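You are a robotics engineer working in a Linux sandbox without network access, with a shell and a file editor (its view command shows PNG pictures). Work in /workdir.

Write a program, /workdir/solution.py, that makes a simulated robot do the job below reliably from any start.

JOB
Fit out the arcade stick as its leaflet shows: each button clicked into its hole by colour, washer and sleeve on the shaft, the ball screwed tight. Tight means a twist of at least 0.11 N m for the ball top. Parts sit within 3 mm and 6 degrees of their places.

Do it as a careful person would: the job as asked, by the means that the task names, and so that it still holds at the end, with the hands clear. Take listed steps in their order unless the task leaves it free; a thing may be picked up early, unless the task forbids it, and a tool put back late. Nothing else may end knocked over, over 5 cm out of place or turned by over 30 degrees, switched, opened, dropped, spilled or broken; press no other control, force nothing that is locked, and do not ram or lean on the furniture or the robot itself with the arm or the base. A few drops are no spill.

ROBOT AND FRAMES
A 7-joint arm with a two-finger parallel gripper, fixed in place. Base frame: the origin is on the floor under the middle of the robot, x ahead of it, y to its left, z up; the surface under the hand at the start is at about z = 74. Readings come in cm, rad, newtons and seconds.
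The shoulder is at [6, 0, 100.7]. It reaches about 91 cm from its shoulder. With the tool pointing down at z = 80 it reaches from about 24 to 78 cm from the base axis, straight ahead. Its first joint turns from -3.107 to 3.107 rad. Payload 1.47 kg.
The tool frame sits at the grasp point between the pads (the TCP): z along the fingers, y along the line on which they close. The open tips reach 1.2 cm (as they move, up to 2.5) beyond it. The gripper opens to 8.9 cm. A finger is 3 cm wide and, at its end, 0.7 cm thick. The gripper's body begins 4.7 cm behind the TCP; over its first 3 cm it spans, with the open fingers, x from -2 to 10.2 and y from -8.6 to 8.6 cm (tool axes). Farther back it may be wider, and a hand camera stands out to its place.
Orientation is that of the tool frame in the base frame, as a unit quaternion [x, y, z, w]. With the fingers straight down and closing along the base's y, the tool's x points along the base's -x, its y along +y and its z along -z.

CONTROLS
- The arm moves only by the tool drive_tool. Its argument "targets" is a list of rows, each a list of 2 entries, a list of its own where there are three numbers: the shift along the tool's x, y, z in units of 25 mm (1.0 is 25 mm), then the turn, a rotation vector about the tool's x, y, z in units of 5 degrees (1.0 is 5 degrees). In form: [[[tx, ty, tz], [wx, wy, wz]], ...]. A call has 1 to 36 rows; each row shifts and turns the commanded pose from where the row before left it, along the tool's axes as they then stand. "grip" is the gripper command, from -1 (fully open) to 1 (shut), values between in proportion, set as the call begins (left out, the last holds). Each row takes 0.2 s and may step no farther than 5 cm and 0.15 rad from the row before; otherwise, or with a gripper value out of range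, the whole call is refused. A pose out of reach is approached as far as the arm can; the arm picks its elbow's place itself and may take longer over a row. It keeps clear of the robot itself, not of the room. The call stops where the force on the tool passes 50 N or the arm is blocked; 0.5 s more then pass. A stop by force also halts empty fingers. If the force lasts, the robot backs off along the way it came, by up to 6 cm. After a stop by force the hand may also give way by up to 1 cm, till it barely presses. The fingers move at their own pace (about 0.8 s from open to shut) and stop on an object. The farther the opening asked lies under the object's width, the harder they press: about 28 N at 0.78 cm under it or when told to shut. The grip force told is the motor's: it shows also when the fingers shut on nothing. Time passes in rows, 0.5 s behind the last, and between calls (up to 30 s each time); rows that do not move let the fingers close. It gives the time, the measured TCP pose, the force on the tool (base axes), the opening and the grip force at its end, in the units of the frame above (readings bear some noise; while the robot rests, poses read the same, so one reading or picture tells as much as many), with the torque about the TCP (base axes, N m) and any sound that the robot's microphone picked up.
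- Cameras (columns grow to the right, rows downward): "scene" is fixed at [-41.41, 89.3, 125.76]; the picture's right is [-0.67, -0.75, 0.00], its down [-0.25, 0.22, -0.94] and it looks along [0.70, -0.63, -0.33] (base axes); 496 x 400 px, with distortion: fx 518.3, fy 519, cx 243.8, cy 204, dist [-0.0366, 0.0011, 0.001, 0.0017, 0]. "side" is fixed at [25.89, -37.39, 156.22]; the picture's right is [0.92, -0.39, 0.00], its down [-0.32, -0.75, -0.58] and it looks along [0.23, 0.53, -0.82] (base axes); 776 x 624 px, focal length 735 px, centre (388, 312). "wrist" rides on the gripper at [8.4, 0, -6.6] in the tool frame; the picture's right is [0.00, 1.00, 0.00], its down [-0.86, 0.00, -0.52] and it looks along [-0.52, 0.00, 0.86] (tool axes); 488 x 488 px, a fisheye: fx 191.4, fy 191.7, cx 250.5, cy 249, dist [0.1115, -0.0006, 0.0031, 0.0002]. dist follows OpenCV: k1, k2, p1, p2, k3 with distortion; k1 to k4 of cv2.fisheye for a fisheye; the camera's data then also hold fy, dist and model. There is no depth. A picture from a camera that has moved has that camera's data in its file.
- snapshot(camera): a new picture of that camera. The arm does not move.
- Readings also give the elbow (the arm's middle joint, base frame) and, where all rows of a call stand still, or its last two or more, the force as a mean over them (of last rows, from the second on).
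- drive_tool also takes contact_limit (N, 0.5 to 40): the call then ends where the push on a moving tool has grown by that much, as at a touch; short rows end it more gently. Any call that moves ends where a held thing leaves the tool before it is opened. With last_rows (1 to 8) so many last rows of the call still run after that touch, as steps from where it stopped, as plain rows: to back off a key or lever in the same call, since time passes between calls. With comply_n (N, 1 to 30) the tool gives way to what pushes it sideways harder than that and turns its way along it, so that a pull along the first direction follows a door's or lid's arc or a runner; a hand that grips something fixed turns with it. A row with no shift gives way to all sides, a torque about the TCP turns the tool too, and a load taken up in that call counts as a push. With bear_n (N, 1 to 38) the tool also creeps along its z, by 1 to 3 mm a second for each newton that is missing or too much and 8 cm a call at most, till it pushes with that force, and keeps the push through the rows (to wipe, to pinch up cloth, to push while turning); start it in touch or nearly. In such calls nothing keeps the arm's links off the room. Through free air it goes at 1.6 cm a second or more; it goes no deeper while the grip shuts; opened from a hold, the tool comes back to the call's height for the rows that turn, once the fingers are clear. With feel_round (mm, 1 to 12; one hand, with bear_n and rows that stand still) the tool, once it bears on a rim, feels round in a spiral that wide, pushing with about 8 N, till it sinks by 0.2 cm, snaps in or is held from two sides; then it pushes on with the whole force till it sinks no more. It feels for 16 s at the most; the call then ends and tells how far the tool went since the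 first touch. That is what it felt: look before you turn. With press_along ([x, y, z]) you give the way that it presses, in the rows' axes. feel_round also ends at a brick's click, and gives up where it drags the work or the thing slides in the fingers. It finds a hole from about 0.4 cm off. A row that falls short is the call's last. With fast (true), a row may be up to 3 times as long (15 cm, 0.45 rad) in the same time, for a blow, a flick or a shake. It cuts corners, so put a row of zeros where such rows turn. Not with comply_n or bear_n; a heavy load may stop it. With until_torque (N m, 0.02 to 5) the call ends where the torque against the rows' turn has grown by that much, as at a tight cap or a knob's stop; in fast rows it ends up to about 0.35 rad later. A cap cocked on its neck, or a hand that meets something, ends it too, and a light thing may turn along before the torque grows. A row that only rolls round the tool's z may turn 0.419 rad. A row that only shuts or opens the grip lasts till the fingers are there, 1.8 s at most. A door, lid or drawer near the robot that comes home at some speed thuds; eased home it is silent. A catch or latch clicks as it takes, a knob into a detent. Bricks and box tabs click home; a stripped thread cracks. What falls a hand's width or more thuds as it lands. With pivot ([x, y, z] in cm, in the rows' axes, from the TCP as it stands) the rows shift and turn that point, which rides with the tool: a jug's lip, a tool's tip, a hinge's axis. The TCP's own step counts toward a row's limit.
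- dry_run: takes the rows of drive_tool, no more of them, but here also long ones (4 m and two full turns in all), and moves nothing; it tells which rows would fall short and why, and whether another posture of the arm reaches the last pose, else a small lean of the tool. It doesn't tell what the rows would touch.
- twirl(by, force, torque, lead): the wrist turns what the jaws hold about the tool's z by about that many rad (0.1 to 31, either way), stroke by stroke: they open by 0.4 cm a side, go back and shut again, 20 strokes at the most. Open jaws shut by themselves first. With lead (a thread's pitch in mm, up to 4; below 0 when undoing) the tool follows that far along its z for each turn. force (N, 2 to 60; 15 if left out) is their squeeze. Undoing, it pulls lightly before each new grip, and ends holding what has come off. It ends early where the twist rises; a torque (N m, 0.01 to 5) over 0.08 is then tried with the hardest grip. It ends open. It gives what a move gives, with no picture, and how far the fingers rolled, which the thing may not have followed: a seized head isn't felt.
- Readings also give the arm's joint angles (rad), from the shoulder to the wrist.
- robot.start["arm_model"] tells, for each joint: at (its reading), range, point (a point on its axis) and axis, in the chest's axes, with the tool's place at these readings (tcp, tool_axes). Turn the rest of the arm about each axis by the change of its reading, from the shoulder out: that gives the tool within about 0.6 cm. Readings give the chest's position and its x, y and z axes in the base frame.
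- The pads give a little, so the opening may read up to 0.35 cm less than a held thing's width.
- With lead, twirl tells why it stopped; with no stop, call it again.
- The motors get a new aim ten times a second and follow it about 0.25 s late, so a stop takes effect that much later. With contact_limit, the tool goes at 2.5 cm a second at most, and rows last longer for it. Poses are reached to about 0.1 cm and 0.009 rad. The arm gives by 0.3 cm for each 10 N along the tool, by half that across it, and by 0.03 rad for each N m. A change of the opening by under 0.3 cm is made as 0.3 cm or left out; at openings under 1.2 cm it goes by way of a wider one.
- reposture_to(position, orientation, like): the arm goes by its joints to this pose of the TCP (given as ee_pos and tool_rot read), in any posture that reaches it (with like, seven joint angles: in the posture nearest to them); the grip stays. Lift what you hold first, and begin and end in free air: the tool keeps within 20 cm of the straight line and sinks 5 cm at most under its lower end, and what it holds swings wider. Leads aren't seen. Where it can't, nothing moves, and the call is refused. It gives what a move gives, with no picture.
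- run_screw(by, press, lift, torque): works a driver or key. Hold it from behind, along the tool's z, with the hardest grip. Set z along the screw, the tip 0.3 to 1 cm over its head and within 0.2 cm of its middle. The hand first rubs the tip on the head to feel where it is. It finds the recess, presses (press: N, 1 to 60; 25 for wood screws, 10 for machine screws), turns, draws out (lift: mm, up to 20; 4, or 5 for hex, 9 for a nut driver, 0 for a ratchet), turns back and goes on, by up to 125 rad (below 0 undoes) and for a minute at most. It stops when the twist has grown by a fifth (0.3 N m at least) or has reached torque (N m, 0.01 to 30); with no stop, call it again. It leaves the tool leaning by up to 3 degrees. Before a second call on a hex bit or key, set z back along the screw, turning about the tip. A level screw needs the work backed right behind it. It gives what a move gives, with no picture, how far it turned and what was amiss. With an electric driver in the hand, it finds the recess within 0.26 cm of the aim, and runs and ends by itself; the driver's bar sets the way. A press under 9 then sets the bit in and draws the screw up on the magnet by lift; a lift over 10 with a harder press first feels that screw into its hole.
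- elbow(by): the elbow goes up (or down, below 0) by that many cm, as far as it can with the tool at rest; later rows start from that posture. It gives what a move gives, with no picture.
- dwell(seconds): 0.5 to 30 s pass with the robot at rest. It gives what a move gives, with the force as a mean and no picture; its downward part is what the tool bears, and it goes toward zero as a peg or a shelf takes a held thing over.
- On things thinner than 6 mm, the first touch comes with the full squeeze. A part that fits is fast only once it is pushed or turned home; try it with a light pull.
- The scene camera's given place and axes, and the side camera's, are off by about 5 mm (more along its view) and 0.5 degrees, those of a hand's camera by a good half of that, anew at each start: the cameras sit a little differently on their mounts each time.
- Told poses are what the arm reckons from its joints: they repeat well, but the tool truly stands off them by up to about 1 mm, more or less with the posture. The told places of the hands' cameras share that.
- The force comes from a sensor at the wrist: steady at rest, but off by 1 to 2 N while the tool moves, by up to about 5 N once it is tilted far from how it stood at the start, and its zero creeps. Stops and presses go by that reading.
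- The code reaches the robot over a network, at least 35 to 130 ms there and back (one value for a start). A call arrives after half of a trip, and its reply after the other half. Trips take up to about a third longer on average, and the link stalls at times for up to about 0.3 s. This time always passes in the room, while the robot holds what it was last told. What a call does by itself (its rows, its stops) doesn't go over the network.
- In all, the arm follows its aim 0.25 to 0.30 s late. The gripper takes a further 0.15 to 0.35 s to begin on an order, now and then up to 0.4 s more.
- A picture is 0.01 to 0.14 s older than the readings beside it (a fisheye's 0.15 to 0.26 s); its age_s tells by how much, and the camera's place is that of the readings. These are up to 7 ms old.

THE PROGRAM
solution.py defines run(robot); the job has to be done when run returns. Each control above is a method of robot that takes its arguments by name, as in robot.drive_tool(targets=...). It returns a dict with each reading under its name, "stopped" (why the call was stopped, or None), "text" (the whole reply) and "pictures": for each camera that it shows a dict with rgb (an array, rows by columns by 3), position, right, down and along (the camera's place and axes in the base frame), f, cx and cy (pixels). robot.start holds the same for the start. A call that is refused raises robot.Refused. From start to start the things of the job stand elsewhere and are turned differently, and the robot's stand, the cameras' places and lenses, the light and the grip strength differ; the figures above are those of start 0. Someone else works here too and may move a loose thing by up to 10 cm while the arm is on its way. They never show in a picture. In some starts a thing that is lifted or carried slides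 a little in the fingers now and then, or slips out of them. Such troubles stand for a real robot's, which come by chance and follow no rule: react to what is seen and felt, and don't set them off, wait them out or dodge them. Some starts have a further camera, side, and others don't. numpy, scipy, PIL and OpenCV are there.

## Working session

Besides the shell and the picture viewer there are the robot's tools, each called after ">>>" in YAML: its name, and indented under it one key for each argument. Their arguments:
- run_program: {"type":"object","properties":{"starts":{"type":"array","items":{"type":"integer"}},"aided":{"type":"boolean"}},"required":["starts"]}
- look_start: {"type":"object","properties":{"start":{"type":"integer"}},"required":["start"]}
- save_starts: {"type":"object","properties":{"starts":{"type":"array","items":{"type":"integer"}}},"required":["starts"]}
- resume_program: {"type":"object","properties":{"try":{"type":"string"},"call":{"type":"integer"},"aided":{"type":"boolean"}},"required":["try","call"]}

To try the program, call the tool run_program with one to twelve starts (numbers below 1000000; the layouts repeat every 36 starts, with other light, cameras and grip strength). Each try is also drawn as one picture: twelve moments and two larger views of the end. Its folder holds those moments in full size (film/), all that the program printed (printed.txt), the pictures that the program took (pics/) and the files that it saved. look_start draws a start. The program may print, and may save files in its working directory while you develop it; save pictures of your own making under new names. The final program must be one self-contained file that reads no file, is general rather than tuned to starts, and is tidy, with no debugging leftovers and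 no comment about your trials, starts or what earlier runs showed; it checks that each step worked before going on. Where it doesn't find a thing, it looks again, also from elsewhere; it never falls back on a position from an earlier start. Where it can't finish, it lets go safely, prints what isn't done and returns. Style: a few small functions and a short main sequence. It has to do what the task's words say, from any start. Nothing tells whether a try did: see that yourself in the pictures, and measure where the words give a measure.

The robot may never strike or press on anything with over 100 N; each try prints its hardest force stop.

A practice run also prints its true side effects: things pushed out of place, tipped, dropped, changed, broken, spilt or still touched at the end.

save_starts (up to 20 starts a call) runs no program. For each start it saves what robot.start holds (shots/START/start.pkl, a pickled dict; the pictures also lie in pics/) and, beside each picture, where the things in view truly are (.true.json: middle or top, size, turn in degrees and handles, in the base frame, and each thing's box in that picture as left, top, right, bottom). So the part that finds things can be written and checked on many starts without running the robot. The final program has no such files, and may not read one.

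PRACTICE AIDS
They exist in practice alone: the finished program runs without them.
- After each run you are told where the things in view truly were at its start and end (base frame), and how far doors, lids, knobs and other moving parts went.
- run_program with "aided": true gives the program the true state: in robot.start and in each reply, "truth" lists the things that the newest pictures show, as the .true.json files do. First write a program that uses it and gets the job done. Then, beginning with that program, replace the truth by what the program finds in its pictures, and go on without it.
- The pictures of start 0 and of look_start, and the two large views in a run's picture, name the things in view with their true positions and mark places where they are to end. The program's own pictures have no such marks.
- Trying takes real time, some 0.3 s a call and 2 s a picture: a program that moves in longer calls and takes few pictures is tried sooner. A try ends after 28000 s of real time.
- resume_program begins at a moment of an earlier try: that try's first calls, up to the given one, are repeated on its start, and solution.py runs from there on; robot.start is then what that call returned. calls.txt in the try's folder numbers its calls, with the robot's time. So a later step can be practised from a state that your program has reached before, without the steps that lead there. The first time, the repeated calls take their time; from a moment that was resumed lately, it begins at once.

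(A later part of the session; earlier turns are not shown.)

View /workdir/tmp/o.png

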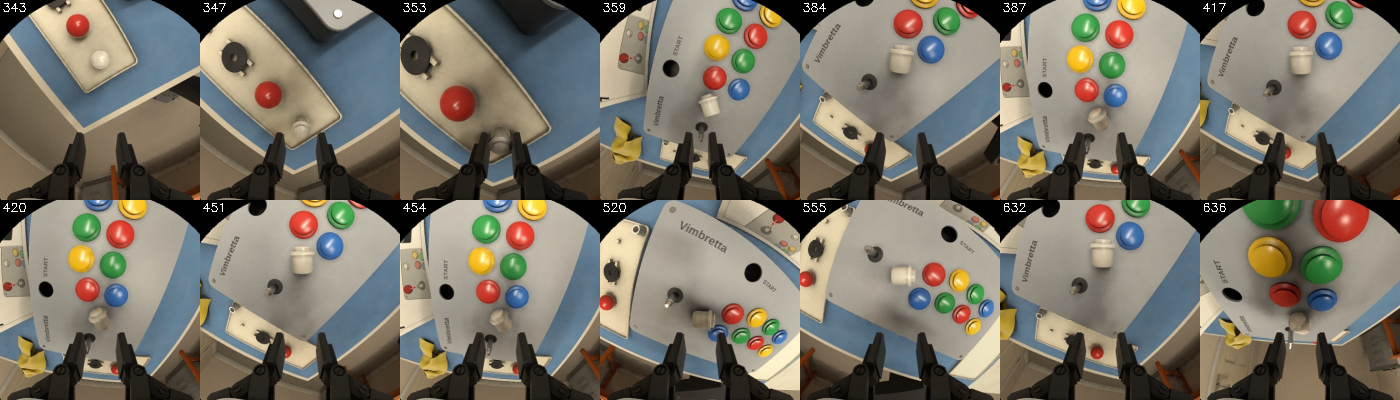

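```bash
cd /workdir; ls; wc -l dev/p*.py; cat dev/p1.py
```

```text
build.sh
dev
dev_bak_029
pics
runs
shots
solution.py
start0
tmp
  316 dev/p1.py
  287 dev/p2.py
   78 dev/p2_old.py
  196 dev/p2a.py
  632 dev/p3.py
  465 dev/p3_old.py
 1974 total
"""Fit out the arcade stick: nine buttons, dust washer, shaft sleeve and ball top.

Lengths are in cm, angles in rad. Everything is found with the wrist camera, whose
mounting error is first measured on the hole pattern of the case.
"""
import itertools
from contextlib import suppress
from dataclasses import dataclass, replace
from functools import cache

import cv2
import numpy as np
from scipy.ndimage import gaussian_filter1d, map_coordinates, maximum_filter
from scipy.optimize import least_squares
from scipy.spatial.transform import Rotation

UP = np.array([0.0, 0.0, 1.0])

# The robot; the camera's place is given in the tool frame.
SHOULDER = np.array([6.0, 0.0, 100.7])
UPPER_ARM, FOREARM, LONGEST_STRETCH = 29.8, 35.1, 63.8
CAMERA = np.array([8.4, 0.0, -6.6])
FULL_OPENING, FINGER_PLAY = 8.9, 0.9
TILT_RANGE = (-0.87, 1.2)
TABLE_GUESS = 74.0

# The case: x runs from the lever to the buttons, y towards the START button.
CASE_HALF = np.array([15.0, 10.0])
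CASE_HEIGHT, BUTTON_HEIGHT = 5.8, 0.9
SHAFT, SHAFT_HEIGHT = (-9.2, -0.4), 3.6
BIG_HOLES = [(-0.8, 1.0), (3.0, 2.4), (6.8, 2.4), (10.6, 1.8),
             (-0.8, -3.0), (3.0, -1.6), (6.8, -1.6), (10.6, -2.2)]
START_HOLE = (-1.8, 7.2)
MIDDLE = (3.0, 0.0)  # of the hole pattern
FREE_SPOTS = [(-9.0, -6.8), (7.5, 7.0), (3.0, -7.0), (-9.0, 6.5)]
SWEEP_LINES = (0, -8, 6, -14)  # how far beyond the case's middle the bench is searched, in turn
TRAY_FLOOR, RAIL_HEIGHT = 0.4, 1.2
BALL_TWIST = 0.16  # N m, with a margin over the 0.11 that counts as tight


class Failed(Exception):
    """A step could not be done."""


class Mishap(Failed):
    """Something went amiss that a new attempt may put right."""


# ---------------------------------------------------------------- geometry

def unit(v):
    return v / np.maximum(np.linalg.norm(v, axis=-1, keepdims=True), 1e-9)


def wrap(angle):
    return (angle + np.pi) % (2 * np.pi) - np.pi


def heading(angle):
    return np.stack([np.cos(angle), np.sin(angle), 0 * angle], -1)


def bearing(p):
    """Direction of a point as seen from the shoulder."""
    return np.arctan2(p[1] - SHOULDER[1], p[0] - SHOULDER[0])


def tool_axes(yaw, tilt=0.0):
    """Fingers down with the camera on the side `yaw`; a positive tilt raises the camera."""
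    upright = np.column_stack([heading(yaw), heading(yaw - np.pi / 2), -UP])
    return upright @ Rotation.from_rotvec([0, tilt, 0]).as_matrix()


def tip_reach(opening):
    """How far the finger tips stand beyond the TCP."""
    return np.interp(opening, [0, 1.4, 3.3, 4.5, 6.0, 8.9], [2.47, 2.53, 2.5, 2.37, 2.14, 1.27])


def posture(p, yaw, tilt):
    """How far the wrist is from the shoulder, and how much it is bent, with the tool at this pose."""
    along = tool_axes(yaw, tilt)[:, 2]
    flange = p - 24.7 * along - SHOULDER
    ahead, aside = flange @ along, np.linalg.norm(np.cross(flange, along)) - 7.6
    stretch = np.hypot(ahead, aside)
    cosine = (FOREARM ** 2 + stretch ** 2 - UPPER_ARM ** 2) / (2 * FOREARM * stretch)
    return stretch, np.arctan2(aside, ahead) - np.arccos(min(cosine, 1)) - 0.22


def reachable(p, yaw, tilt=0.0):
    """True if the arm gets there unstretched, its wrist bent and its last joint clear of the stops."""
    stretch, bend = posture(p, yaw, tilt)
    return 17 < stretch < LONGEST_STRETCH and bend > 0.1 and abs(wrap(yaw - bearing(p))) < 2.6


def within_reach(p, yaw, tilt=0.0):
    """The position, drawn in towards the robot as far as need be."""
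    while posture(p, yaw, tilt)[0] > LONGEST_STRETCH:
        p = p - heading(bearing(p))
    return p


def ring(centre, radius, count=40):
    """Points and tangents of a level circle."""
    angles = np.linspace(0, 2 * np.pi, count, endpoint=False)
    return centre + radius * heading(angles), heading(angles + np.pi / 2)


def frame_round(axis):
    """Some set of axes whose third one is `axis`."""
    axis = unit(axis)
    first = unit(np.cross(np.eye(3)[abs(axis).argmin()], axis))
    return np.column_stack([first, np.cross(axis, first), axis])


def box_corners(xs, ys, zs):
    return np.array(list(itertools.product(xs, ys, zs)), float)


def join(pieces):
    return tuple(np.concatenate(column) for column in zip(*pieces))


# ---------------------------------------------------------------- the arm

class Arm:
    """Keeps the last readings and moves the tool in base coordinates."""

    def __init__(self, robot):
        self.robot = robot
        self.mount = np.zeros(6)
        self.heard = ""
        self.held = self.sight = None
        self.read(robot.start)

    def read(self, reply):
        self.p = np.array(reply["ee_pos"], float)
        self.axes = Rotation.from_quat(reply["tool_rot"]).as_matrix()
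        self.yaw = np.arctan2(self.axes[0, 1], -self.axes[1, 1])
        self.tilt = np.arctan2(self.axes[:, 2] @ heading(self.yaw), -self.axes[2, 2])
        self.opening = reply["opening"]
        self.stopped = reply["stopped"]
        self.heard += str(reply.get("heard") or "")
        self.joints = reply["joint angles"]
        return not self.stopped

    def drive(self, rows, **options):
        return self.read(self.robot.drive_tool(targets=rows, **options))

    def rest(self, rows=1, **options):
        return self.drive([[[0, 0, 0], [0, 0, 0]]] * rows, **options)

    def grip(self, opening):
        self.rest(grip=float(np.clip(1 - 2 * opening / FULL_OPENING, -1, 1)))

    def move(self, p, yaw=None, tilt=None, step=3.0, **options):
        """Go straight to a pose, turning the way that the last joint allows. False if it falls short."""
        yaw = self.yaw if yaw is None else yaw
        tilt = self.tilt if tilt is None else tilt
        turn = (wrap(yaw - bearing(p)) - wrap(self.yaw - bearing(self.p))
                + wrap(bearing(p) - bearing(self.p)))
        swing = np.hypot(turn, tilt - self.tilt)
        count = int(max(np.linalg.norm(p - self.p) / step, swing / 0.12)) + 1
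        rows, axes = [], self.axes
        for share in np.arange(1, count + 1) / count:
            goal = tool_axes(self.yaw + share * turn, self.tilt + share * (tilt - self.tilt))
            shift = (p - self.p) @ axes / count / 2.5
            spin = Rotation.from_matrix(axes.T @ goal).as_rotvec(degrees=True) / 5
            rows.append([shift.tolist(), spin.tolist()])
            axes = goal
        unhindered = all(self.drive(rows[i:i + 36], **options) for i in range(0, count, 36))
        return unhindered and np.linalg.norm(self.p - p) < 0.5 and abs(wrap(self.yaw - yaw)) < 0.1

    def holds(self, shape, slack=0.8):
        """True if the fingers, told to squeeze, are kept about as far apart as that shape is wide."""
        return -slack < self.opening - shape.width < 0.15

    def look(self):
        self.rest()
        picture = self.robot.snapshot(camera="wrist")["pictures"]["wrist"]
        return View(picture, self)


# ---------------------------------------------------------------- pictures

def tint(log_rgb):
    red, green, blue = np.moveaxis(log_rgb, -1, 0)
    return np.stack([red - green, blue - green, (red + green + blue) / 3], -1)


class View:
    """A picture of the wrist camera, with the camera's pose and the hand masked out."""

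    def __init__(self, picture, arm):
        self.rgb = picture["rgb"].astype(np.float32)
        self.focal = np.array([picture["f"], picture["fy"]])
        self.centre = np.array([picture["cx"], picture["cy"]])
        self.lens = np.r_[np.array(picture["dist"])[::-1], 1]
        self.told_eye = np.array(picture["position"], float)
        self.told_axes = Rotation.from_matrix(
            np.array([picture[key] for key in ("right", "down", "along")])).as_matrix()
        self.tool, self.tool_axes = arm.p, arm.axes
        self.remount(arm.mount)
        self.clear = np.zeros(self.rgb.shape[:2], np.uint8)
        cv2.circle(self.clear, self.centre.astype(int).tolist(), len(self.clear) // 2 - 10, 1, -1)
        half, tip = arm.opening / 2, tip_reach(arm.opening)
        for side in (-1, 1):
            self.hide(box_corners((-1.6, 1.6), side * (half + np.array([-0.1, 0.9])), (-2, tip + 0.1)))
            self.hide(box_corners((-1.6, 1.8), side * (half + np.array([0, 2.2])), (-4, tip - 2)))
            self.hide(box_corners((-1.6, 1.8), side * (half + np.array([0, 5])), (-6, tip - 4.5)))
        self.clear[int(self.project(self.tool + self.tool_axes @ [2.2, 0, -4.3])[1]):] = 0

    def remount(self, mount):
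        """Correct the told pose by a shift and a turn in the camera's own axes."""
        self.eye = self.told_eye + mount[:3] @ self.told_axes
        self.axes = Rotation.from_rotvec(mount[3:]).as_matrix() @ self.told_axes

    def hide(self, tool_points):
        pixels = self.project(self.tool + tool_points @ self.tool_axes.T)
        cv2.fillConvexPoly(self.clear, cv2.convexHull(pixels.astype(np.int32)), 0)

    def project(self, points):
        q = (points - self.eye) @ self.axes.T
        off_axis = np.maximum(np.hypot(q[..., 0], q[..., 1]), 1e-9)
        angle = np.arctan2(off_axis, q[..., 2])
        bent = angle * np.polyval(self.lens, angle ** 2)
        return q[..., :2] * (bent / off_axis)[..., None] * self.focal + self.centre

    def crossing(self, points, height):
        """Where the sight lines through these points cross a level plane."""
        rays = points - self.eye
        return self.eye + rays * (height - self.eye[2]) / rays[..., 2:]

    def sample(self, pixels):
        return np.maximum(cv2.remap(self.rgb, pixels.astype(np.float32), None, cv2.INTER_CUBIC), 0)

    def shows(self, pixels):
        return map_coordinates(self.clear, [pixels[..., 1], pixels[..., 0]], order=0) > 0

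    def edges(self, points, tangents, reach):
        """The strongest edge across each point: its pixel, normal and contrast (0 if hidden)."""
        pixels = self.project(points)
        normals = unit(self.project(points + 0.01 * tangents) - pixels)[:, ::-1] * [1, -1]
        offsets = np.arange(-reach - 2, reach + 2.01, 0.25)
        light = (self.sample(pixels[:, None] + normals[:, None] * offsets[:, None]) / 255) ** 2.2
        slopes = np.linalg.norm(gaussian_filter1d(light, 2.5, axis=1, order=1), axis=2)
        slopes *= 1.8 / (light.mean((1, 2))[:, None] + 0.005)
        best = slopes[:, 8:-8].argmax(1) + 8
        before, peak, after = (slopes[np.arange(len(best)), best + i] for i in (-1, 0, 1))
        fine = np.clip((before - after) / np.minimum(before - 2 * peak + after, -1e-9) / 2, -1, 1)
        found = pixels + normals * (offsets[best] + fine / 4)[:, None]
        return found, normals, peak * (peak >= np.maximum(before, after)) * self.shows(pixels)


class Plan:
    """A view redrawn on a level plane, to search it for outlines of known size."""

    def __init__(self, view, centre, half, cell):
        steps = np.arange(-half, half, cell)
        self.cell = cell
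        self.points = centre + np.stack([*np.meshgrid(steps, steps), np.zeros((len(steps),) * 2)], -1)
        pixels = view.project(self.points)
        self.log = np.log(view.sample(pixels) + 12)
        gy, gx = np.gradient(cv2.GaussianBlur(self.log, None, 0.8), cell, axis=(0, 1))
        slope = gx + 1j * gy
        self.field = (slope ** 2).sum(2) / ((abs(slope) ** 2).sum(2) + 0.3 ** 2) * view.shows(pixels)

    def mean(self, width):
        """The log colour, averaged over squares of that width."""
        return cv2.blur(self.log, (int(width / self.cell) | 1,) * 2)

    def match(self, points, tangents):
        """For every cell, how well the edges run along this outline (at most 1)."""
        cells = np.round(points[:, :2] / self.cell).astype(int)
        size = abs(cells).max()
        kernel = np.zeros((2 * size + 1,) * 2, complex)
        np.add.at(kernel, tuple((cells + size).T[::-1]), -(tangents[:, 0] + 1j * tangents[:, 1]) ** 2)
        kernel /= (tangents[:, :2] ** 2).sum()
        return sum(cv2.filter2D(part(self.field).astype(np.float32), -1, part(kernel),
                                borderType=cv2.BORDER_CONSTANT) for part in (np.real, np.imag))

    def peaks(self, score, least, count):
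        """The best local maxima of a score map, as index pairs."""
        rows, columns = np.nonzero((score == maximum_filter(score, int(2 / self.cell))) & (score > least))
        order = np.argsort(-score[rows, columns])[:count]
        return list(zip(rows[order], columns[order]))


def fit_edges(views, outline, place, start, spread, reaches=(3, 2, 1.5)):
    """Adjust parameters until a model's edges lie on those of the pictures.

    outline(x, view) gives the model's points and tangents, place(x, view, points) puts them
    into the room. Returns the parameters and, per view, the share of points on an edge.
    """
    x = start = np.array(start, float)
    for reach in reaches:
        marks = []
        for view in views:
            points, tangents = outline(x, view)
            placed = place(x, view, points)
            found, normals, contrast = view.edges(placed, place(x, view, points + tangents) - placed, reach)
            marks.append((view, points, found, normals, np.clip(contrast / 0.06 - 0.25, 0, 1),
                          view.shows(view.project(placed))))

        def gaps(x):
            return [np.sum((view.project(place(x, view, points)) - found) * normals, 1)
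                    for view, points, found, normals, _, _ in marks]

        def residuals(x):
            softened = [mark[4] * np.sign(gap) * np.sqrt(np.log1p((gap / (0.25 * reach)) ** 2))
                        for mark, gap in zip(marks, gaps(x))]
            return np.concatenate(softened + [(x - start) / spread])

        x = least_squares(residuals, x, x_scale=spread, max_nfev=15).x
    shares = [np.sum((mark[4] > 0.2) & (abs(gap) < 1.1)) / max(mark[5].sum(), 0.4 * len(gap), 1)
              for mark, gap in zip(marks, gaps(x))]
    return x, np.array(shares)
```

```bash
cd /workdir; cat dev/p2.py
```

```text
# ---------------------------------------------------------------- the parts

@dataclass(frozen=True)
class Shape:
    """A round part. Heights count along its axis from where the fingers take it."""
    profile: tuple      # (radius, height), from the bottom up
    overlap: float      # how far the finger tips reach past the grip
    ends: tuple = ()    # (radius, height) of circles that stand out on an end turned to the eye
    rim: tuple = ()     # (radius, height) of an edge that also shows inside the outline

    @property
    def width(self):
        return 2 * max(radius for radius, _ in self.profile)

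    @property
    def bottom(self):
        return self.profile[0][1]

    @property
    def top(self):
        return self.profile[-1][1]

    def radius_at(self, heights):
        return np.interp(heights, *np.array(self.profile).T[::-1], left=0, right=0)

    def rests(self):
        """The ways it can rest, in groups: its axes and the height of its centre."""
        if self is BALL:
            return [([UP], -self.bottom)]
        if self is WASHER:
            return [([UP], RAIL_HEIGHT - TRAY_FLOOR - self.bottom)]
        lying = heading(np.arange(0, 2 * np.pi, np.pi / 10))
        if self is SLEEVE:
            return [([UP], -self.bottom), (lying[:10], self.width / 2)]
        return [([UP], -self.bottom), ([-UP], self.top), (unit(lying + 0.1 * UP), self.width / 2),
                (unit(lying[::2] + 0.75 * UP), self.width / 2)]

    def outline(self, eye):
        """Points and tangents of the edges seen from `eye`, all in the part's own frame."""
        if self is BALL:
            radius, distance = self.width / 2, np.linalg.norm(eye)
            circle = ring(UP * radius ** 2 / distance, radius * np.sqrt(1 - (radius / distance) ** 2))
            return tuple(vectors @ frame_round(eye).T for vectors in circle)
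        ends = [(radius, height) for radius, height in self.ends if np.sign(height) * unit(eye)[2] > 0.35]
        pieces = [ring(height * UP, radius) for radius, height in self.profile
                  if all(abs(height - end) > 0.2 for _, end in ends)]
        heights = np.arange(self.bottom + 0.3, self.top - 0.2, 0.15)
        heights = heights[self.radius_at(heights + 0.1) == self.radius_at(heights - 0.1)]
        radii = self.radius_at(heights)
        spread = np.arccos(radii / np.maximum(np.hypot(*eye[:2]), radii))
        for side in (-spread, spread):
            points = radii[:, None] * heading(np.arctan2(eye[1], eye[0]) + side) + heights[:, None] * UP
            pieces.append((points, 0 * points + UP))
        points, tangents = join(pieces)
        steps = np.arange(-4, 4, 0.06)
        probes = points[:, None] + unit(eye - points)[:, None] * steps[:, None]
        solid = np.hypot(probes[..., 0], probes[..., 1]) < self.radius_at(probes[..., 2]) - 0.015
        if self.rim:
            solid[np.ix_(points[:, 2] == self.rim[1], steps < 0)] = False
        contour = points[~solid.any(1)], tangents[~solid.any(1)]
        return join([contour] + [ring(height * UP, radius) for radius, height in ends])

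    def outline_at(self, centre, axis, eye):
        own = frame_round(axis)
        points, tangents = self.outline((eye - centre) @ own)
        return centre + points @ own.T, tangents @ own.T


def button_shape(radius):
    return Shape(((radius - 0.3, -2.08), (radius - 0.18, -1.9), (radius - 0.18, -0.08), (radius, -0.05),
                  (radius, 0.11), (radius - 0.34, 0.3), (radius - 0.34, 0.58), (radius / 2, 0.76)),
                 0.5, ((radius - 0.3, -2.08),), (radius, 0.11))


BUTTON, SMALL_BUTTON = button_shape(1.66), button_shape(1.35)
WASHER = Shape(((1.9, -0.08), (1.9, 0.08)), 0.35)
SLEEVE = Shape(((0.7, -1.2), (0.7, 1.2)), 0.2, ((0.48, -1.2), (0.48, 1.2)))
BALL = Shape(((1.0, -1.45), (1.75, 0.0), (0, 1.75)), 0.8)


@dataclass(frozen=True)
class Kind:
    """A part of the kit; its tint is log red/green, blue/green and brightness against the panel."""
    name: str
    shape: Shape
    tint: tuple


RED = Kind("red button", BUTTON, (0.86, -0.1, -0.4))
YELLOW = Kind("yellow button", BUTTON, (0.17, -1.0, -0.13))
GREEN = Kind("green button", BUTTON, (-0.6, -0.45, -0.38))
BLUE = Kind("blue button", BUTTON, (-0.36, 0.39, -0.26))
WHITE = Kind("white button", SMALL_BUTTON, (0.03, -0.05, 0.15))
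DUST_WASHER = Kind("dust washer", WASHER, (0.02, -0.03, -0.7))
SHAFT_SLEEVE = Kind("shaft sleeve", SLEEVE, (0.02, -0.06, -0.15))
BALL_TOP = Kind("ball top", BALL, (0.97, -0.13, -0.65))
KINDS = [RED, YELLOW, GREEN, BLUE, WHITE, DUST_WASHER, SHAFT_SLEEVE, BALL_TOP]
LEAFLET_BUTTONS = list(zip([RED, YELLOW, GREEN, BLUE, BLUE, GREEN, RED, YELLOW, WHITE],
                           BIG_HOLES + [START_HOLE]))


@dataclass(eq=False)
class Part:
    kind: Kind
    centre: np.ndarray
    axis: np.ndarray
    score: float = 0.0
    floor: float = 0.0

    def moved(self, origin, axes):
        """The part, given in a frame with this origin and these axes, in the outer frame."""
        return replace(self, centre=origin + axes @ self.centre, axis=axes @ self.axis)

    def within(self, origin, axes):
        return self.moved(-origin @ axes, axes.T)

    @property
    def middle(self):
        return self.centre + self.axis * (self.kind.shape.bottom + self.kind.shape.top) / 2

    @property
    def lean(self):
        return np.arccos(np.clip(self.axis[2], -1, 1))

    def apart(self, other):
        return np.linalg.norm(self.middle - other.middle)

    def outline(self, eye):
        return self.kind.shape.outline_at(self.centre, self.axis, eye)

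    def fitted(self, views, spread, frame=np.eye(3), reaches=(3, 2, 1.5)):
        """The part as it best fits the views; `spread` bounds its shifts and turns in `frame`."""
        own = frame_round(self.axis)

        def pose(x):
            return self.centre + frame @ x[:3], Rotation.from_rotvec(frame @ x[3:]).as_matrix() @ own

        def outline(x, view):
            centre, axes = pose(x)
            return self.kind.shape.outline((view.eye - centre) @ axes)

        def place(x, view, points):
            centre, axes = pose(x)
            return centre + points @ axes.T

        x, shares = fit_edges(views, outline, place, np.zeros(6), np.array(spread), reaches)
        centre, axes = pose(x)
        return replace(self, centre=centre, axis=axes[:, 2], score=shares.min())


def spot_parts(view, case, on_panel):
    """Everything in a view that looks like a part resting on the panel, or else on a tray or the mat."""
    floor = case.pose[2] if on_panel else case.table + TRAY_FLOOR
    drop = view.eye[2] - floor - 1.5
    plan = Plan(view, view.eye - drop * UP, drop, drop / 180)
    over_case = (abs(case.local(view.crossing(plan.points, case.pose[2]))[..., :2]) < CASE_HALF).all(2)
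    parts = []
    for shape in (BUTTON, SMALL_BUTTON, WASHER, SLEEVE, BALL):
        for axes, height in shape.rests():
            centre = np.r_[view.eye[:2], floor + height]
            outlines = [shape.outline_at(centre, axis, view.eye) for axis in axes]
            matches = np.array([plan.match(view.crossing(points, floor + 1.5) - view.eye, tangents)
                                for points, tangents in outlines]) * (over_case == on_panel)
            colour = plan.mean(0.75 * shape.width)
            if shape is SLEEVE and len(axes) == 1:  # a standing sleeve is a light ring round a dark bore
                colour = plan.mean(shape.width)
                matches *= np.clip((colour - plan.mean(0.5)).mean(2) / 0.4, 0, 1)
                colour += 0.2 * (colour - plan.mean(0.5))
            for kind in (kind for kind in KINDS if kind.shape is shape and case.lacks(kind)):
                unlike = (((tint(colour - case.colour) - kind.tint) / [0.25, 0.25, 0.65]) ** 2).sum(2)
                score = matches.max(0) * np.exp(-unlike ** 2 / 4)
                for row, column in plan.peaks(score, 0.4, 5):
                    best = matches[:, row, column].argmax()
                    found = view.crossing(plan.points[row, column], outlines[best][0][:, 2].mean())
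                    part = Part(kind, np.r_[found[:2], centre[2]], axes[best], score[row, column], floor)
                    parts.append(part if on_panel or not on_mat(view, case, part) else lowered(view, part))
    return [part for part in parts if not case.holds(part)]


def on_mat(view, case, part):
    """True if the part has the blue mat all round it."""
    points = part.outline(view.eye)[0]
    middle = np.r_[part.centre[:2], points[:, 2].mean()]
    around = view.sample(view.project(points + 0.45 * unit(points - middle))[None])[0]
    return np.median(tint(np.log(around + 12) - case.colour) @ [-1, 1, 0]) > 0.2


def lowered(view, part):
    """The same sighting, taken to rest on the mat instead of a tray."""
    centre = view.crossing(part.centre, part.centre[2] - TRAY_FLOOR)
    return replace(part, centre=centre, floor=part.floor - TRAY_FLOOR)


# ---------------------------------------------------------------- the case

class Case:
    """The case's pose (x, y, panel height, yaw), its open holes and the parts fitted so far."""

    def __init__(self):
        self.pose = np.array([0, 0, TABLE_GUESS + CASE_HEIGHT, 0])
        self.holes = {**dict.fromkeys(BIG_HOLES, 1.53), START_HOLE: 1.22, SHAFT: 1.11}
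        self.parts = []
        self.lever = SHAFT_HEIGHT
        self.colour = None
        self.next_hole = SHAFT

    @property
    def table(self):
        return self.pose[2] - CASE_HEIGHT

    @property
    def forward(self):
        """The direction across the case that leads away from the robot."""
        return self.pose[3] + np.pi / 2 * np.sign(np.sin(bearing(self.pose) - self.pose[3]))

    def at(self, spot, height=0.0):
        return self.place(self.pose, None, np.array([*spot, height]))

    def local(self, points):
        return (points - self.pose[:3]) @ Rotation.from_rotvec(self.pose[3] * UP).as_matrix()

    @staticmethod
    def place(pose, view, points):
        return pose[:3] + points @ Rotation.from_rotvec(pose[3] * UP).as_matrix().T

    def outline(self, pose, view):
        points, tangents = join([ring(np.array([*hole, 0]), radius) for hole, radius in self.holes.items()]
                                + [part.outline(self.local(view.eye)) for part in self.parts])
        return points[points[:, 2] >= 0], tangents[points[:, 2] >= 0]

    def add(self, kind, hole, height):
        self.holes.pop(hole, None)
        self.parts.append(Part(kind, np.array([*hole, height]), UP))

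    def lacks(self, kind):
        return sum(part.kind is kind for part in self.parts) < (2 if kind.shape is BUTTON else 1)

    def bears(self, part):
        return part.floor > self.table + CASE_HEIGHT / 2

    def holds(self, part):
        """True if what was seen there is the lever or a part already fitted."""
        local = self.local(part.middle)
        taken = [(fitted.centre[:2], 2.0) for fitted in self.parts if fitted.kind is not DUST_WASHER]
        taken.append((SHAFT, 1.1))
        return local[2] > 0 and any(np.linalg.norm(local[:2] - spot) < reach for spot, reach in taken)

    def room(self, points):
        """The least distance of these points from the case with its buttons and lever."""
        local = self.local(points)
        boxes = [((0, 0, -3), (*CASE_HALF, 3)), ((4.9, -0.3, 0), (7.4, 4.4, 0.6)),
                 ((*SHAFT, 0), (0.7, 0.7, SHAFT_HEIGHT))]
        return min(np.linalg.norm(np.maximum(abs(local - middle) - half, 0), axis=1).min()
                   for middle, half in boxes)

    def overhang(self, points):
        """How far these points reach into where the leaflet may lean, close behind the case."""
        ahead = (points - self.pose[:3]) @ heading(self.forward) - 0.55 * (points[:, 2] - self.table)
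        return max(ahead.max() - CASE_HALF[1], 0)

    def search(self, view):
        """Look for the pattern of the eight big holes anywhere in a view."""
        plan = Plan(view, np.r_[view.tool[:2], self.pose[2]], 45, 0.15)
        score = np.max([plan.match(*ring(0, radius)) for radius in (1.4, 1.52, 1.64)], 0)
        spots = np.array([complex(*plan.points[cell][:2]) for cell in plan.peaks(score, 0.4, 40)])
        holes = np.array([complex(*hole) for hole in BIG_HOLES])
        best, pose = 6.0, None
        for (a, b), (i, j) in itertools.product(itertools.permutations(spots, 2), ((0, 3), (4, 7), (1, 7))):
            turn = (b - a) / (holes[j] - holes[i])
            if abs(abs(turn) - 1) < 0.12:
                expected = a + (holes - holes[i]) * turn
                votes = np.exp(-(abs(expected[:, None] - spots).min(1) / 0.5) ** 2).sum()
                if votes > best:
                    middle = expected.mean() - holes.mean() * turn / abs(turn)
                    best, pose = votes, [middle.real, middle.imag, self.pose[2], np.angle(turn)]
        if pose is not None:
            self.pose = np.array(pose)
        return pose is not None

    def track(self, view):
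        """Refine the pose in a view. False if the case isn't where it was."""
        pose, shares = fit_edges([view], self.outline, self.place, self.pose, np.array([1, 1, 0.001, 0.1]))
        if shares[0] > 0.55:
            self.pose = np.r_[pose[:2], self.pose[2], pose[3]]
        return shares[0] > 0.55
```

```bash
cd /workdir; sed -n 1,420p dev/p3.py
```

```text
# ---------------------------------------------------------------- getting about

@dataclass
class Pose:
    p: np.ndarray
    yaw: float
    tilt: float

    @property
    def axes(self):
        return tool_axes(self.yaw, self.tilt)

    @property
    def wrist(self):
        """The yaw as the last joint has to make it."""
        return wrap(self.yaw - bearing(self.p))

    def back(self, distance):
        return self.p - distance * self.axes[:, 2], self.yaw, self.tilt

    def placed(self, tool_points):
        return self.p + tool_points @ self.axes.T


def block_points(*spans):
    return box_corners(*(np.linspace(*span, 5) for span in spans))


@cache
def finger_points(opening):
    half, tip = opening / 2, tip_reach(opening)
    return np.vstack([block_points((-1.5, 1.5), side * (half + np.array([0, 0.7])), (tip - 2, tip))
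                      for side in (-1, 1)])


@cache
def hand_points(opening):
    """Points that fill out the fingers' links, the gripper's body and the camera, in the tool frame."""
    half, tip = opening / 2, tip_reach(opening)
    blocks = [((-2.3, 2.3), (-5, 5), (-9, -4.5)), ((-4, 4), (-5.5, 5.5), (-28, -11)),
              ((-6, -3), (-2.5, 2.5), (-13, -8)), ((7, 11), (-1.6, 1.6), (-10, -5.5))]
    for side in (-1, 1):
        blocks += [((-1.5, 1.5), side * (half + np.array([0, 1.8])), (tip - 5, tip - 2.2)),
                   ((-1, 1), side * (half + np.array([0, 4.2])), (-7, tip - 6))]
    return np.vstack([block_points(*block) for block in blocks])


def safe_level(arm, case, goal, tilt):
    """The TCP height at which the hand clears the case on its way to a goal; loads are carried low."""
    points = np.vstack([finger_points(arm.opening), hand_points(arm.opening)])
    sink = max(-(points @ tool_axes(0.0, t)[2]).min() for t in (0.0, tilt, arm.tilt))
    hang = max(-arm.held.kind.shape.bottom - 0.4, 0.4) if arm.held else 0.4
    to_lever = np.linalg.norm((np.linspace(arm.p, goal, 40) - case.at(SHAFT))[:, :2], axis=1).min()
    low = arm.held and to_lever > 5.5 and max(abs(tilt), abs(arm.tilt)) < 0.3
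    return case.pose[2] + (BUTTON_HEIGHT if low else case.lever) + 0.8 + sink + hang


def unwind(arm, case):
    """Bring the elbow, which wanders sideways as the arm works, back over the arm; done high and close in."""
    spot = np.r_[(SHOULDER + 44 * heading(bearing(arm.p)))[:2], case.pose[2] + 16]
    arm.move(np.r_[arm.p[:2], spot[2]])
    arm.move(spot, tilt=0.0)
    if arm.p[2] > spot[2] - 3:
        with suppress(arm.robot.Refused):
            arm.read(arm.robot.reposture_to(
                position=spot.tolist(), orientation=Rotation.from_matrix(tool_axes(arm.yaw)).as_quat().tolist(),
                like=[bearing(spot), 0, 0, 2, 0, 1, wrap(bearing(spot) - arm.yaw)]))


def cross(arm, p, yaw, tilt):
    """Go straight across. A steep tilt is eased while the hand turns, or the wrist could flip over."""
    legs = [(p, yaw, tilt)]
    if max(tilt, arm.tilt) > 0.5 and abs(wrap(yaw - arm.yaw)) > 0.5:
        legs = [(arm.p, arm.yaw, min(arm.tilt, 0.3)), (p, yaw, min(tilt, 0.3))] + legs
    return all(arm.move(*leg, step=2 if arm.held else 3) for leg in legs)


def travel(arm, case, p, yaw, tilt=0.0):
    """Go up, across and down to a pose."""
    for _ in range(2):
        level = safe_level(arm, case, p, tilt)
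        if ((arm.p[2] > level - 0.3 or arm.move(np.r_[arm.p[:2], level]))
                and cross(arm, np.r_[p[:2], max(level, p[2])], yaw, tilt)
                and (p[2] > level - 0.1 or arm.move(p, yaw, tilt, step=0.5, contact_limit=8))):
            return
        if arm.stopped:
            break
        unwind(arm, case)
    slipped = arm.held and not arm.holds(arm.held.kind.shape)
    raise Mishap("the part slipped out" if slipped else "the way is blocked")


def camera_over(point, level, yaw, tilt):
    """The TCP position at this level that puts the camera straight above a point."""
    return np.r_[(point - tool_axes(yaw, tilt) @ CAMERA)[:2], level]


def look_down(arm, case, point, yaw, tilt=0.0):
    tilt = np.clip(tilt, 0, 0.5)
    p = within_reach(camera_over(point, case.pose[2] + 8, yaw, tilt), yaw, tilt)
    travel(arm, case, np.r_[p[:2], safe_level(arm, case, p, tilt)], yaw, tilt)
    return arm.look()


def awkwardness(arm, case, pose, opening):
    """The cost of working at a pose: endless out of reach, high near the case, table or leaflet."""
    lifted = np.r_[pose.back(5)[0][:2], case.pose[2] + 8]
    if not all(reachable(p, pose.yaw, pose.tilt) for p in (pose.p, lifted)):
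        return np.inf
    hand, fingers = pose.placed(hand_points(opening)), pose.placed(finger_points(opening))
    room = min(case.room(hand), hand[:, 2].min() - case.table - 1.2,
               case.room(fingers) if pose.p[2] < case.pose[2] else np.inf)
    looking = fingers + camera_over(pose.p, lifted[2], pose.yaw, 0.0) - pose.p
    return (20 * max(0.8 - room, 0) + 0.3 * case.overhang(np.vstack([hand, looking]))
            + 0.1 * abs(pose.wrist - wrap(arm.yaw - bearing(arm.p))))


# ---------------------------------------------------------------- finding things

def find_case(arm, case):
    """Find the case from where the hand is, or else from high up along the bench."""
    if case.search(arm.look()):
        return
    for radius, direction in itertools.product((50, 38, 60), (bearing(arm.p), 0.6, 0.0, 1.2, -0.6, 1.8)):
        travel(arm, case, SHOULDER + radius * heading(direction) + 4 * UP, direction, 0.2)
        if case.search(arm.look()):
            return
    raise Failed("the case was not found")


def touch_panel(arm, case):
    """Feel the panel's height with the shut fingers."""
    spot = case.at((-4.5, -5.0))
    arm.grip(0)
    travel(arm, case, spot + 4.5 * UP, arm.yaw)
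    arm.move(spot + UP, step=0.2, contact_limit=3)
    if not arm.stopped:
        raise Mishap("the panel was not felt")
    case.pose[2] = arm.p[2] - tip_reach(0)
    arm.move(arm.p + 5 * UP)


def view_case(arm, case):
    """Pictures of the panel from five sides, with the big holes' pixels in each."""
    side = np.sign(wrap(arm.yaw - bearing(arm.p))) or 1
    views, pixels = [], []
    arm.grip(FULL_OPENING)
    stations = (2.4, 7, 4, 11), (1.3, -1, 0, 9), (0, 3, -5, 13), (-1.3, 8, 0, 9), (-2.4, 2, 4, 11)
    for turn, ahead, aside, height in stations:
        yaw = bearing(case.at(MIDDLE)) + side * turn
        p = case.at(MIDDLE, height) + tool_axes(yaw) @ [ahead - CAMERA[0], aside, 0]
        travel(arm, case, within_reach(p, yaw), yaw)
        view = arm.look()
        if case.search(view):
            pose, _ = fit_edges([view], case.outline, case.place, case.pose, np.array([1, 1, 2, 0.1]), (5, 3, 2))
            views.append(view)
            pixels.append(view.project(case.place(pose, view, np.c_[BIG_HOLES, np.zeros(8)])))
    if len(views) < 4:
        raise Mishap("the case is out of sight")
    return views, pixels


def calibrate(arm, case):
    """Measure the case's pose and colour, and how the camera sits on the hand."""
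    def place(x, view, points):
        view.remount(x[4:])
        return case.place(x, view, points)

    def residuals(x):
        gaps = [view.project(place(x, view, np.c_[BIG_HOLES, np.zeros(8)])) - seen
                for view, seen in zip(views, pixels)]
        return np.r_[np.ravel(gaps), (x - start) / spread]

    find_case(arm, case)
    views, pixels = view_case(arm, case)
    touch_panel(arm, case)
    start, spread = np.r_[case.pose, arm.mount], np.array([2, 2, 0.001, 0.1, 0.5, 0.5, 1, 0.02, 0.02, 0.02])
    x, shares = fit_edges(views, case.outline, place, least_squares(residuals, start, x_scale=spread).x, spread)
    if shares.min() < 0.6:
        raise Mishap("the pictures of the case disagree")
    case.pose, arm.mount = x[:4], x[4:]
    bare = np.array([[case.at((along, -6)) for along in range(-12, 13)]])
    case.colour = np.median(np.log([view.sample(view.project(bare)) + 12 for view in views]), (0, 1, 2))


def survey(arm, case, shift):
    """Sweep the bench, `shift` ahead of the case's middle; returns the parts seen from two places."""
    arm.grip(FULL_OPENING)
    along = heading(case.forward - np.pi / 2)
    along *= np.sign((case.pose[:3] - arm.p) @ along) or 1
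    views = []
    for x in (-33, -22, -9, 9, 22, 33):
        point = case.pose[:3] + x * along + shift * heading(case.forward)
        yaw = bearing(point)
        point = SHOULDER + np.clip(np.linalg.norm((point - SHOULDER)[:2]), 28, 80) * heading(yaw)
        for tilt in (0.45, 0.2, 0.0, 0.7):
            p = camera_over(point, case.table + 17, yaw, tilt)
            if reachable(p, yaw, tilt):
                travel(arm, case, p, yaw, tilt)
                views.append(arm.look())
                if abs(x) < 10 and not case.track(views[-1]) and case.search(views[-1]):
                    case.track(views[-1])
                break
    sightings = [spot_parts(view, case, False) + spot_parts(view, case, True) for view in views]
    parts = []
    for first, second in itertools.combinations(sightings, 2):
        parts += [replace(a if a.score > b.score else b, score=(a.score + b.score) / 2 - 0.1 * a.apart(b))
                  for a, b in itertools.product(first, second) if a.kind is b.kind and a.apart(b) < 0.9]
    return [part for part in parts if part.score > 0.47]


class Stock:
    """The loose parts as last seen, and the sightings and grasps that came to nothing."""

    def __init__(self):
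        self.parts, self.doubts, self.misses = [], [], []
        self.spilt = False
        self.shifts = itertools.cycle(SWEEP_LINES)

    def promise(self, part):
        """How well a part was seen, with a lead for the way that parts are laid out."""
        doubts = sum(part.apart(other) < 1 and part.axis @ other.axis > 0.8 for other in self.doubts)
        return part.score + 0.05 * (part.lean < 0.1) - 0.15 * doubts

    def rank(self, case, part):
        """Only a spilt part can lie on the panel; there it would be in the way, so it goes first."""
        mistaken = any(other.kind is not part.kind and other.score > part.score and other.apart(part) < 1.5
                       for other in self.parts)
        return self.promise(part) - 0.1 * mistaken + (0.4 if self.spilt else -0.2) * case.bears(part)

    def take(self, arm, case, kind):
        """Strike off and return the likeliest part of a kind, sweeping the bench if none is known."""
        for _ in SWEEP_LINES:
            if any(part.kind is kind for part in self.parts):
                break
            self.parts = survey(arm, case, next(self.shifts))
        choices = [part for part in self.parts if part.kind is kind]
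        if not choices:
            raise Failed(f"no {kind.name} was found")
        guess = max(choices, key=lambda part: self.rank(case, part))
        self.parts = [part for part in self.parts if part.apart(guess) > 2]
        return guess


# ---------------------------------------------------------------- taking a part

def righting_tilt(held):
    """The tool's tilt at which the held part stands upright."""
    return np.arctan2(held.axis[0], -held.axis[2])


def upside_up(held):
    """A washer or sleeve goes on either way round: count its axis towards the hand."""
    if held.kind.shape in (WASHER, SLEEVE) and held.axis[2] > 0:
        return replace(held, axis=-held.axis)
    return held


def fits_in(held):
    """True if the part can be fitted the way it is held."""
    least, most = {BALL: (-0.15, 0.15), WASHER: (-0.4, 0.6), SLEEVE: TILT_RANGE}.get(held.kind.shape, (-0.3, 0.3))
    return least < righting_tilt(held) < most


def resting_tilt(held):
    """The tool's tilt for setting the held part down, and whether it then stands or lies."""
    tilt = righting_tilt(held)
    stands = abs(tilt) < 0.4 if held.kind.shape is SLEEVE else TILT_RANGE[0] < tilt < TILT_RANGE[1]
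    return tilt if stands else tilt - np.sign(tilt) * 1.5, stands


def regrasps(held):
    """How often the held part has to be set down and taken anew before it can be fitted."""
    tilt, stands = resting_tilt(held)
    return 0 if fits_in(held) else 1 if stands else 2 if TILT_RANGE[0] < tilt < TILT_RANGE[1] else 9


def grasp_choices(part):
    """Grasps that close square to the part's axis and keep the finger tips off the floor."""
    shape, spare = part.kind.shape, part.centre[2] - part.floor - 0.08
    upright = abs(part.axis[2]) > 0.97
    if upright:
        yaws = bearing(part.centre) + np.arange(-2.55, 2.56, 0.15)
    else:
        yaws = np.arctan2(part.axis[1], part.axis[0]) + np.array([0, np.pi])
    slides = (0,) if shape is not SLEEVE else (0, 0.45) if upright else (0, -0.5, 0.5, -1, 1)
    for yaw, tilt, slide in itertools.product(yaws, (0, 0.12, 0.24, 0.36, 0.48, 0.64, 0.8, -0.24, -0.5), slides):
        needed = 1.5 - (spare - shape.overlap * np.cos(tilt)) / max(abs(np.sin(tilt)), 0.01)
        x = -np.sign(tilt) * np.clip(2 * abs(tilt) if upright else needed, 0, 0.9)
        overlap = min(shape.overlap, (spare - (1.5 - abs(x)) * abs(np.sin(tilt))) / np.cos(tilt))
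        if overlap > -0.02:
            centre = part.centre + slide * part.axis
            yield Pose(centre - tool_axes(yaw, tilt) @ [x, 0, tip_reach(shape.width) - overlap], yaw, tilt)


def crowding(view, part):
    """A function that tells how much a grasp is hindered by what a view shows round the part."""
    plan = Plan(view, np.r_[part.centre[:2], part.floor + 0.9], 7, 0.1)
    corner = plan.points[0, 0]
    own = (view.crossing(part.outline(view.eye)[0], corner[2]) - corner)[:, :2] / plan.cell
    mask = cv2.fillConvexPoly(np.zeros(plan.field.shape), cv2.convexHull(own.round().astype(np.int32)), 1)
    edges = np.clip((abs(plan.field) - 0.8) / 0.15, 0, 1) * (1 - cv2.dilate(mask, np.ones((9, 9))))
    edges = cv2.GaussianBlur(edges, None, 2)
    # The washer's rails run along its tray, and the fingers have to close across them.
    grain = np.angle(plan.field[np.linalg.norm(plan.points - part.centre, axis=2) < 6.5].mean()) / 2

    def cost(grasp):
        tips = grasp.placed(finger_points(part.kind.shape.width + FINGER_PLAY))
        under = map_coordinates(edges, ((tips - corner) / plan.cell).T[1::-1], order=1)
        low = under * (tips[:, 2] < part.floor + 1.35)
        return (3 * under.mean() + 60 * low.mean() + 4 * low.max()
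                + 20 * (part.kind.shape is WASHER) * np.cos(grasp.yaw - grain) ** 2)

    return cost


def plan_grasp(arm, case, stock, part, view=None):
    """The reachable grasp that has most room and needs least turning of the part."""
    def cost(grasp):
        held = upside_up(part.within(grasp.p, grasp.axes))
        turning = 2 * abs(grasp.tilt) + (8 if case.bears(part) else 4) * regrasps(held)
        if fits_in(held) and not any(reachable(goal, bearing(goal) + turn, righting_tilt(held))
                                     for turn in (0, 1.5, 2.4)):
            turning += 3  # a far hole is only reached with a hand that leans outward
        repeats = sum(np.linalg.norm(grasp.p - miss.p) < 0.4 and np.trace(grasp.axes.T @ miss.axes) > 2.9
                      for miss in stock.misses)
        return (awkwardness(arm, case, grasp, part.kind.shape.width + FINGER_PLAY) + turning + 2 * repeats
                + 0.2 * abs(abs(grasp.wrist) - 1.6) + 0.3 * abs(held.centre @ held.axis + grip_depth)
                + (crowded(grasp) if view else 0))

    crowded, goal = view and crowding(view, part), case.at(case.next_hole, 7)
    grip_depth = tip_reach(part.kind.shape.width) - part.kind.shape.overlap
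    best = min(grasp_choices(part), key=cost, default=None)
    if best is None or cost(best) == np.inf:
        raise Mishap(f"the {part.kind.name} is out of reach")
    return best


def settled(part, views):
    """The part as fitted to the view from above, scored by how well all views bear it out."""
    standing = abs(part.axis[2]) > 0.95
    lean = 0.001 if part.kind.shape in (BALL, SLEEVE) else 0.2
    free = part.fitted(views, [0.5, 0.5, 0.5, lean, lean, 0.001 if standing else 0.3])
    rise, sway = abs(free.centre[2] - part.centre[2]), abs(free.lean - part.lean)
    score = 0.35 * part.score + 0.65 * free.score - 0.125 * rise - 0.1 * sway
    if rise > 0.6 or sway > 0.3 or 0.3 < part.axis[2] < 0.95:
        return replace(free, score=score)
    resting = part if standing else replace(part, axis=free.axis)
    return replace(resting.fitted(views[:1], [0.3, 0.3] + [0.001] * 4, reaches=(2, 1.5)), score=score)


def inspect(arm, case, stock, guess):
    """Look at a part from above and from the side. Returns it with a grasp, the hand near it."""
    arm.grip(guess.kind.shape.width + FINGER_PLAY)
    grasp = plan_grasp(arm, case, stock, guess)
    above = look_down(arm, case, guess.middle, grasp.yaw, grasp.tilt)
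    rivals = [part for part in spot_parts(above, case, case.bears(guess)) if part.apart(guess) < 1.7]
    likely = max((part for part in rivals if part.kind is guess.kind), key=stock.promise, default=None)
    if likely is None:
        raise Mishap(f"the {guess.kind.name} is not where it was")
    travel(arm, case, *plan_grasp(arm, case, stock, likely, above).back(3.5))
    views = [above, arm.look()]
    rivals = [settled(rival, views) for rival in rivals]
    others = [part.score for part in rivals if part.kind is not guess.kind]
    least = max(others + [0.4 if case.bears(guess) else 0.5])
    part = max((part for part in rivals if part.score > least), key=stock.promise, default=None)
    if part is None:
        raise Mishap(f"the {guess.kind.name} is not there at a closer look")
    return part, plan_grasp(arm, case, stock, part, above)


def seen_in_hand(arm, view, held):
    """Where the held part appears to be, in the tool frame."""
    fit = held.moved(arm.p, arm.axes).fitted([view], [0.02, 0.3, 0.3] + [0.001] * 3, arm.axes, (4, 2.5, 1.5))
    return fit.within(arm.p, arm.axes) if fit.score > 0.5 else held


def pick(arm, case, stock, part, grasp):
    """Close on the part, check the grip and lift it."""
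    shape = part.kind.shape
    if abs(wrap(grasp.yaw - arm.yaw)) + abs(grasp.tilt - arm.tilt) > 0.35:
        travel(arm, case, *grasp.back(3.5))
    for distance, step in ((1.2, 0.5), (0.4, 0.3), (0, 0.2)):
        arrived = arm.move(*grasp.back(distance), step=step, contact_limit=4)
        if not arrived and np.linalg.norm(arm.p - grasp.p) > 0.25:
            stock.misses.append(grasp)
            arm.move(*grasp.back(3.5))
            raise Mishap(f"something is in the way to the {part.kind.name}")
    arm.grip(shape.width - 1)
    if not arm.holds(shape, 0.25):
        stock.misses.append(grasp)
        arm.grip(shape.width + FINGER_PLAY)
        raise Mishap(f"the {part.kind.name} was missed")
    arm.held = upside_up(part.within(arm.p, arm.axes))
    arm.held.centre[1] = arm.held.axis[1] = 0
    arm.sight = seen_in_hand(arm, arm.look(), arm.held)
    arm.held.centre[1] = arm.sight.centre[1]
    if not (arm.move(arm.p + 1.5 * UP, step=0.5) and arm.move(arm.p - 3 * arm.axes[:, 2])):
        raise Mishap(f"the {part.kind.name} did not come up")


def lift_out(arm, case, part):
    """Take a part that lies against the case, closing the fingers along the wall."""
    local = case.local(part.middle)[:2]
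    gaps = abs(local) - CASE_HALF
    outward = case.pose[3] + np.pi / 2 * gaps.argmax() + np.pi * (local[gaps.argmax()] < 0)
    p = np.r_[part.middle[:2], case.table + tip_reach(0) + 0.4] + max(1.8 - gaps.max(), 0) * heading(outward)
    grasps = [Pose(p, outward + turn, 0.0) for turn in (0, np.pi)]
    grasp = min(grasps, key=lambda pose: awkwardness(arm, case, pose, 5))
    arm.grip(part.kind.shape.width + 2)
    travel(arm, case, grasp.p, grasp.yaw)
    arm.grip(0)
    if arm.opening < 1:
        arm.grip(3)
        raise Mishap(f"the {part.kind.name} was missed")
    arm.held = Part(part.kind, np.r_[p[:2], case.table - part.kind.shape.bottom], UP).within(arm.p, arm.axes)
```

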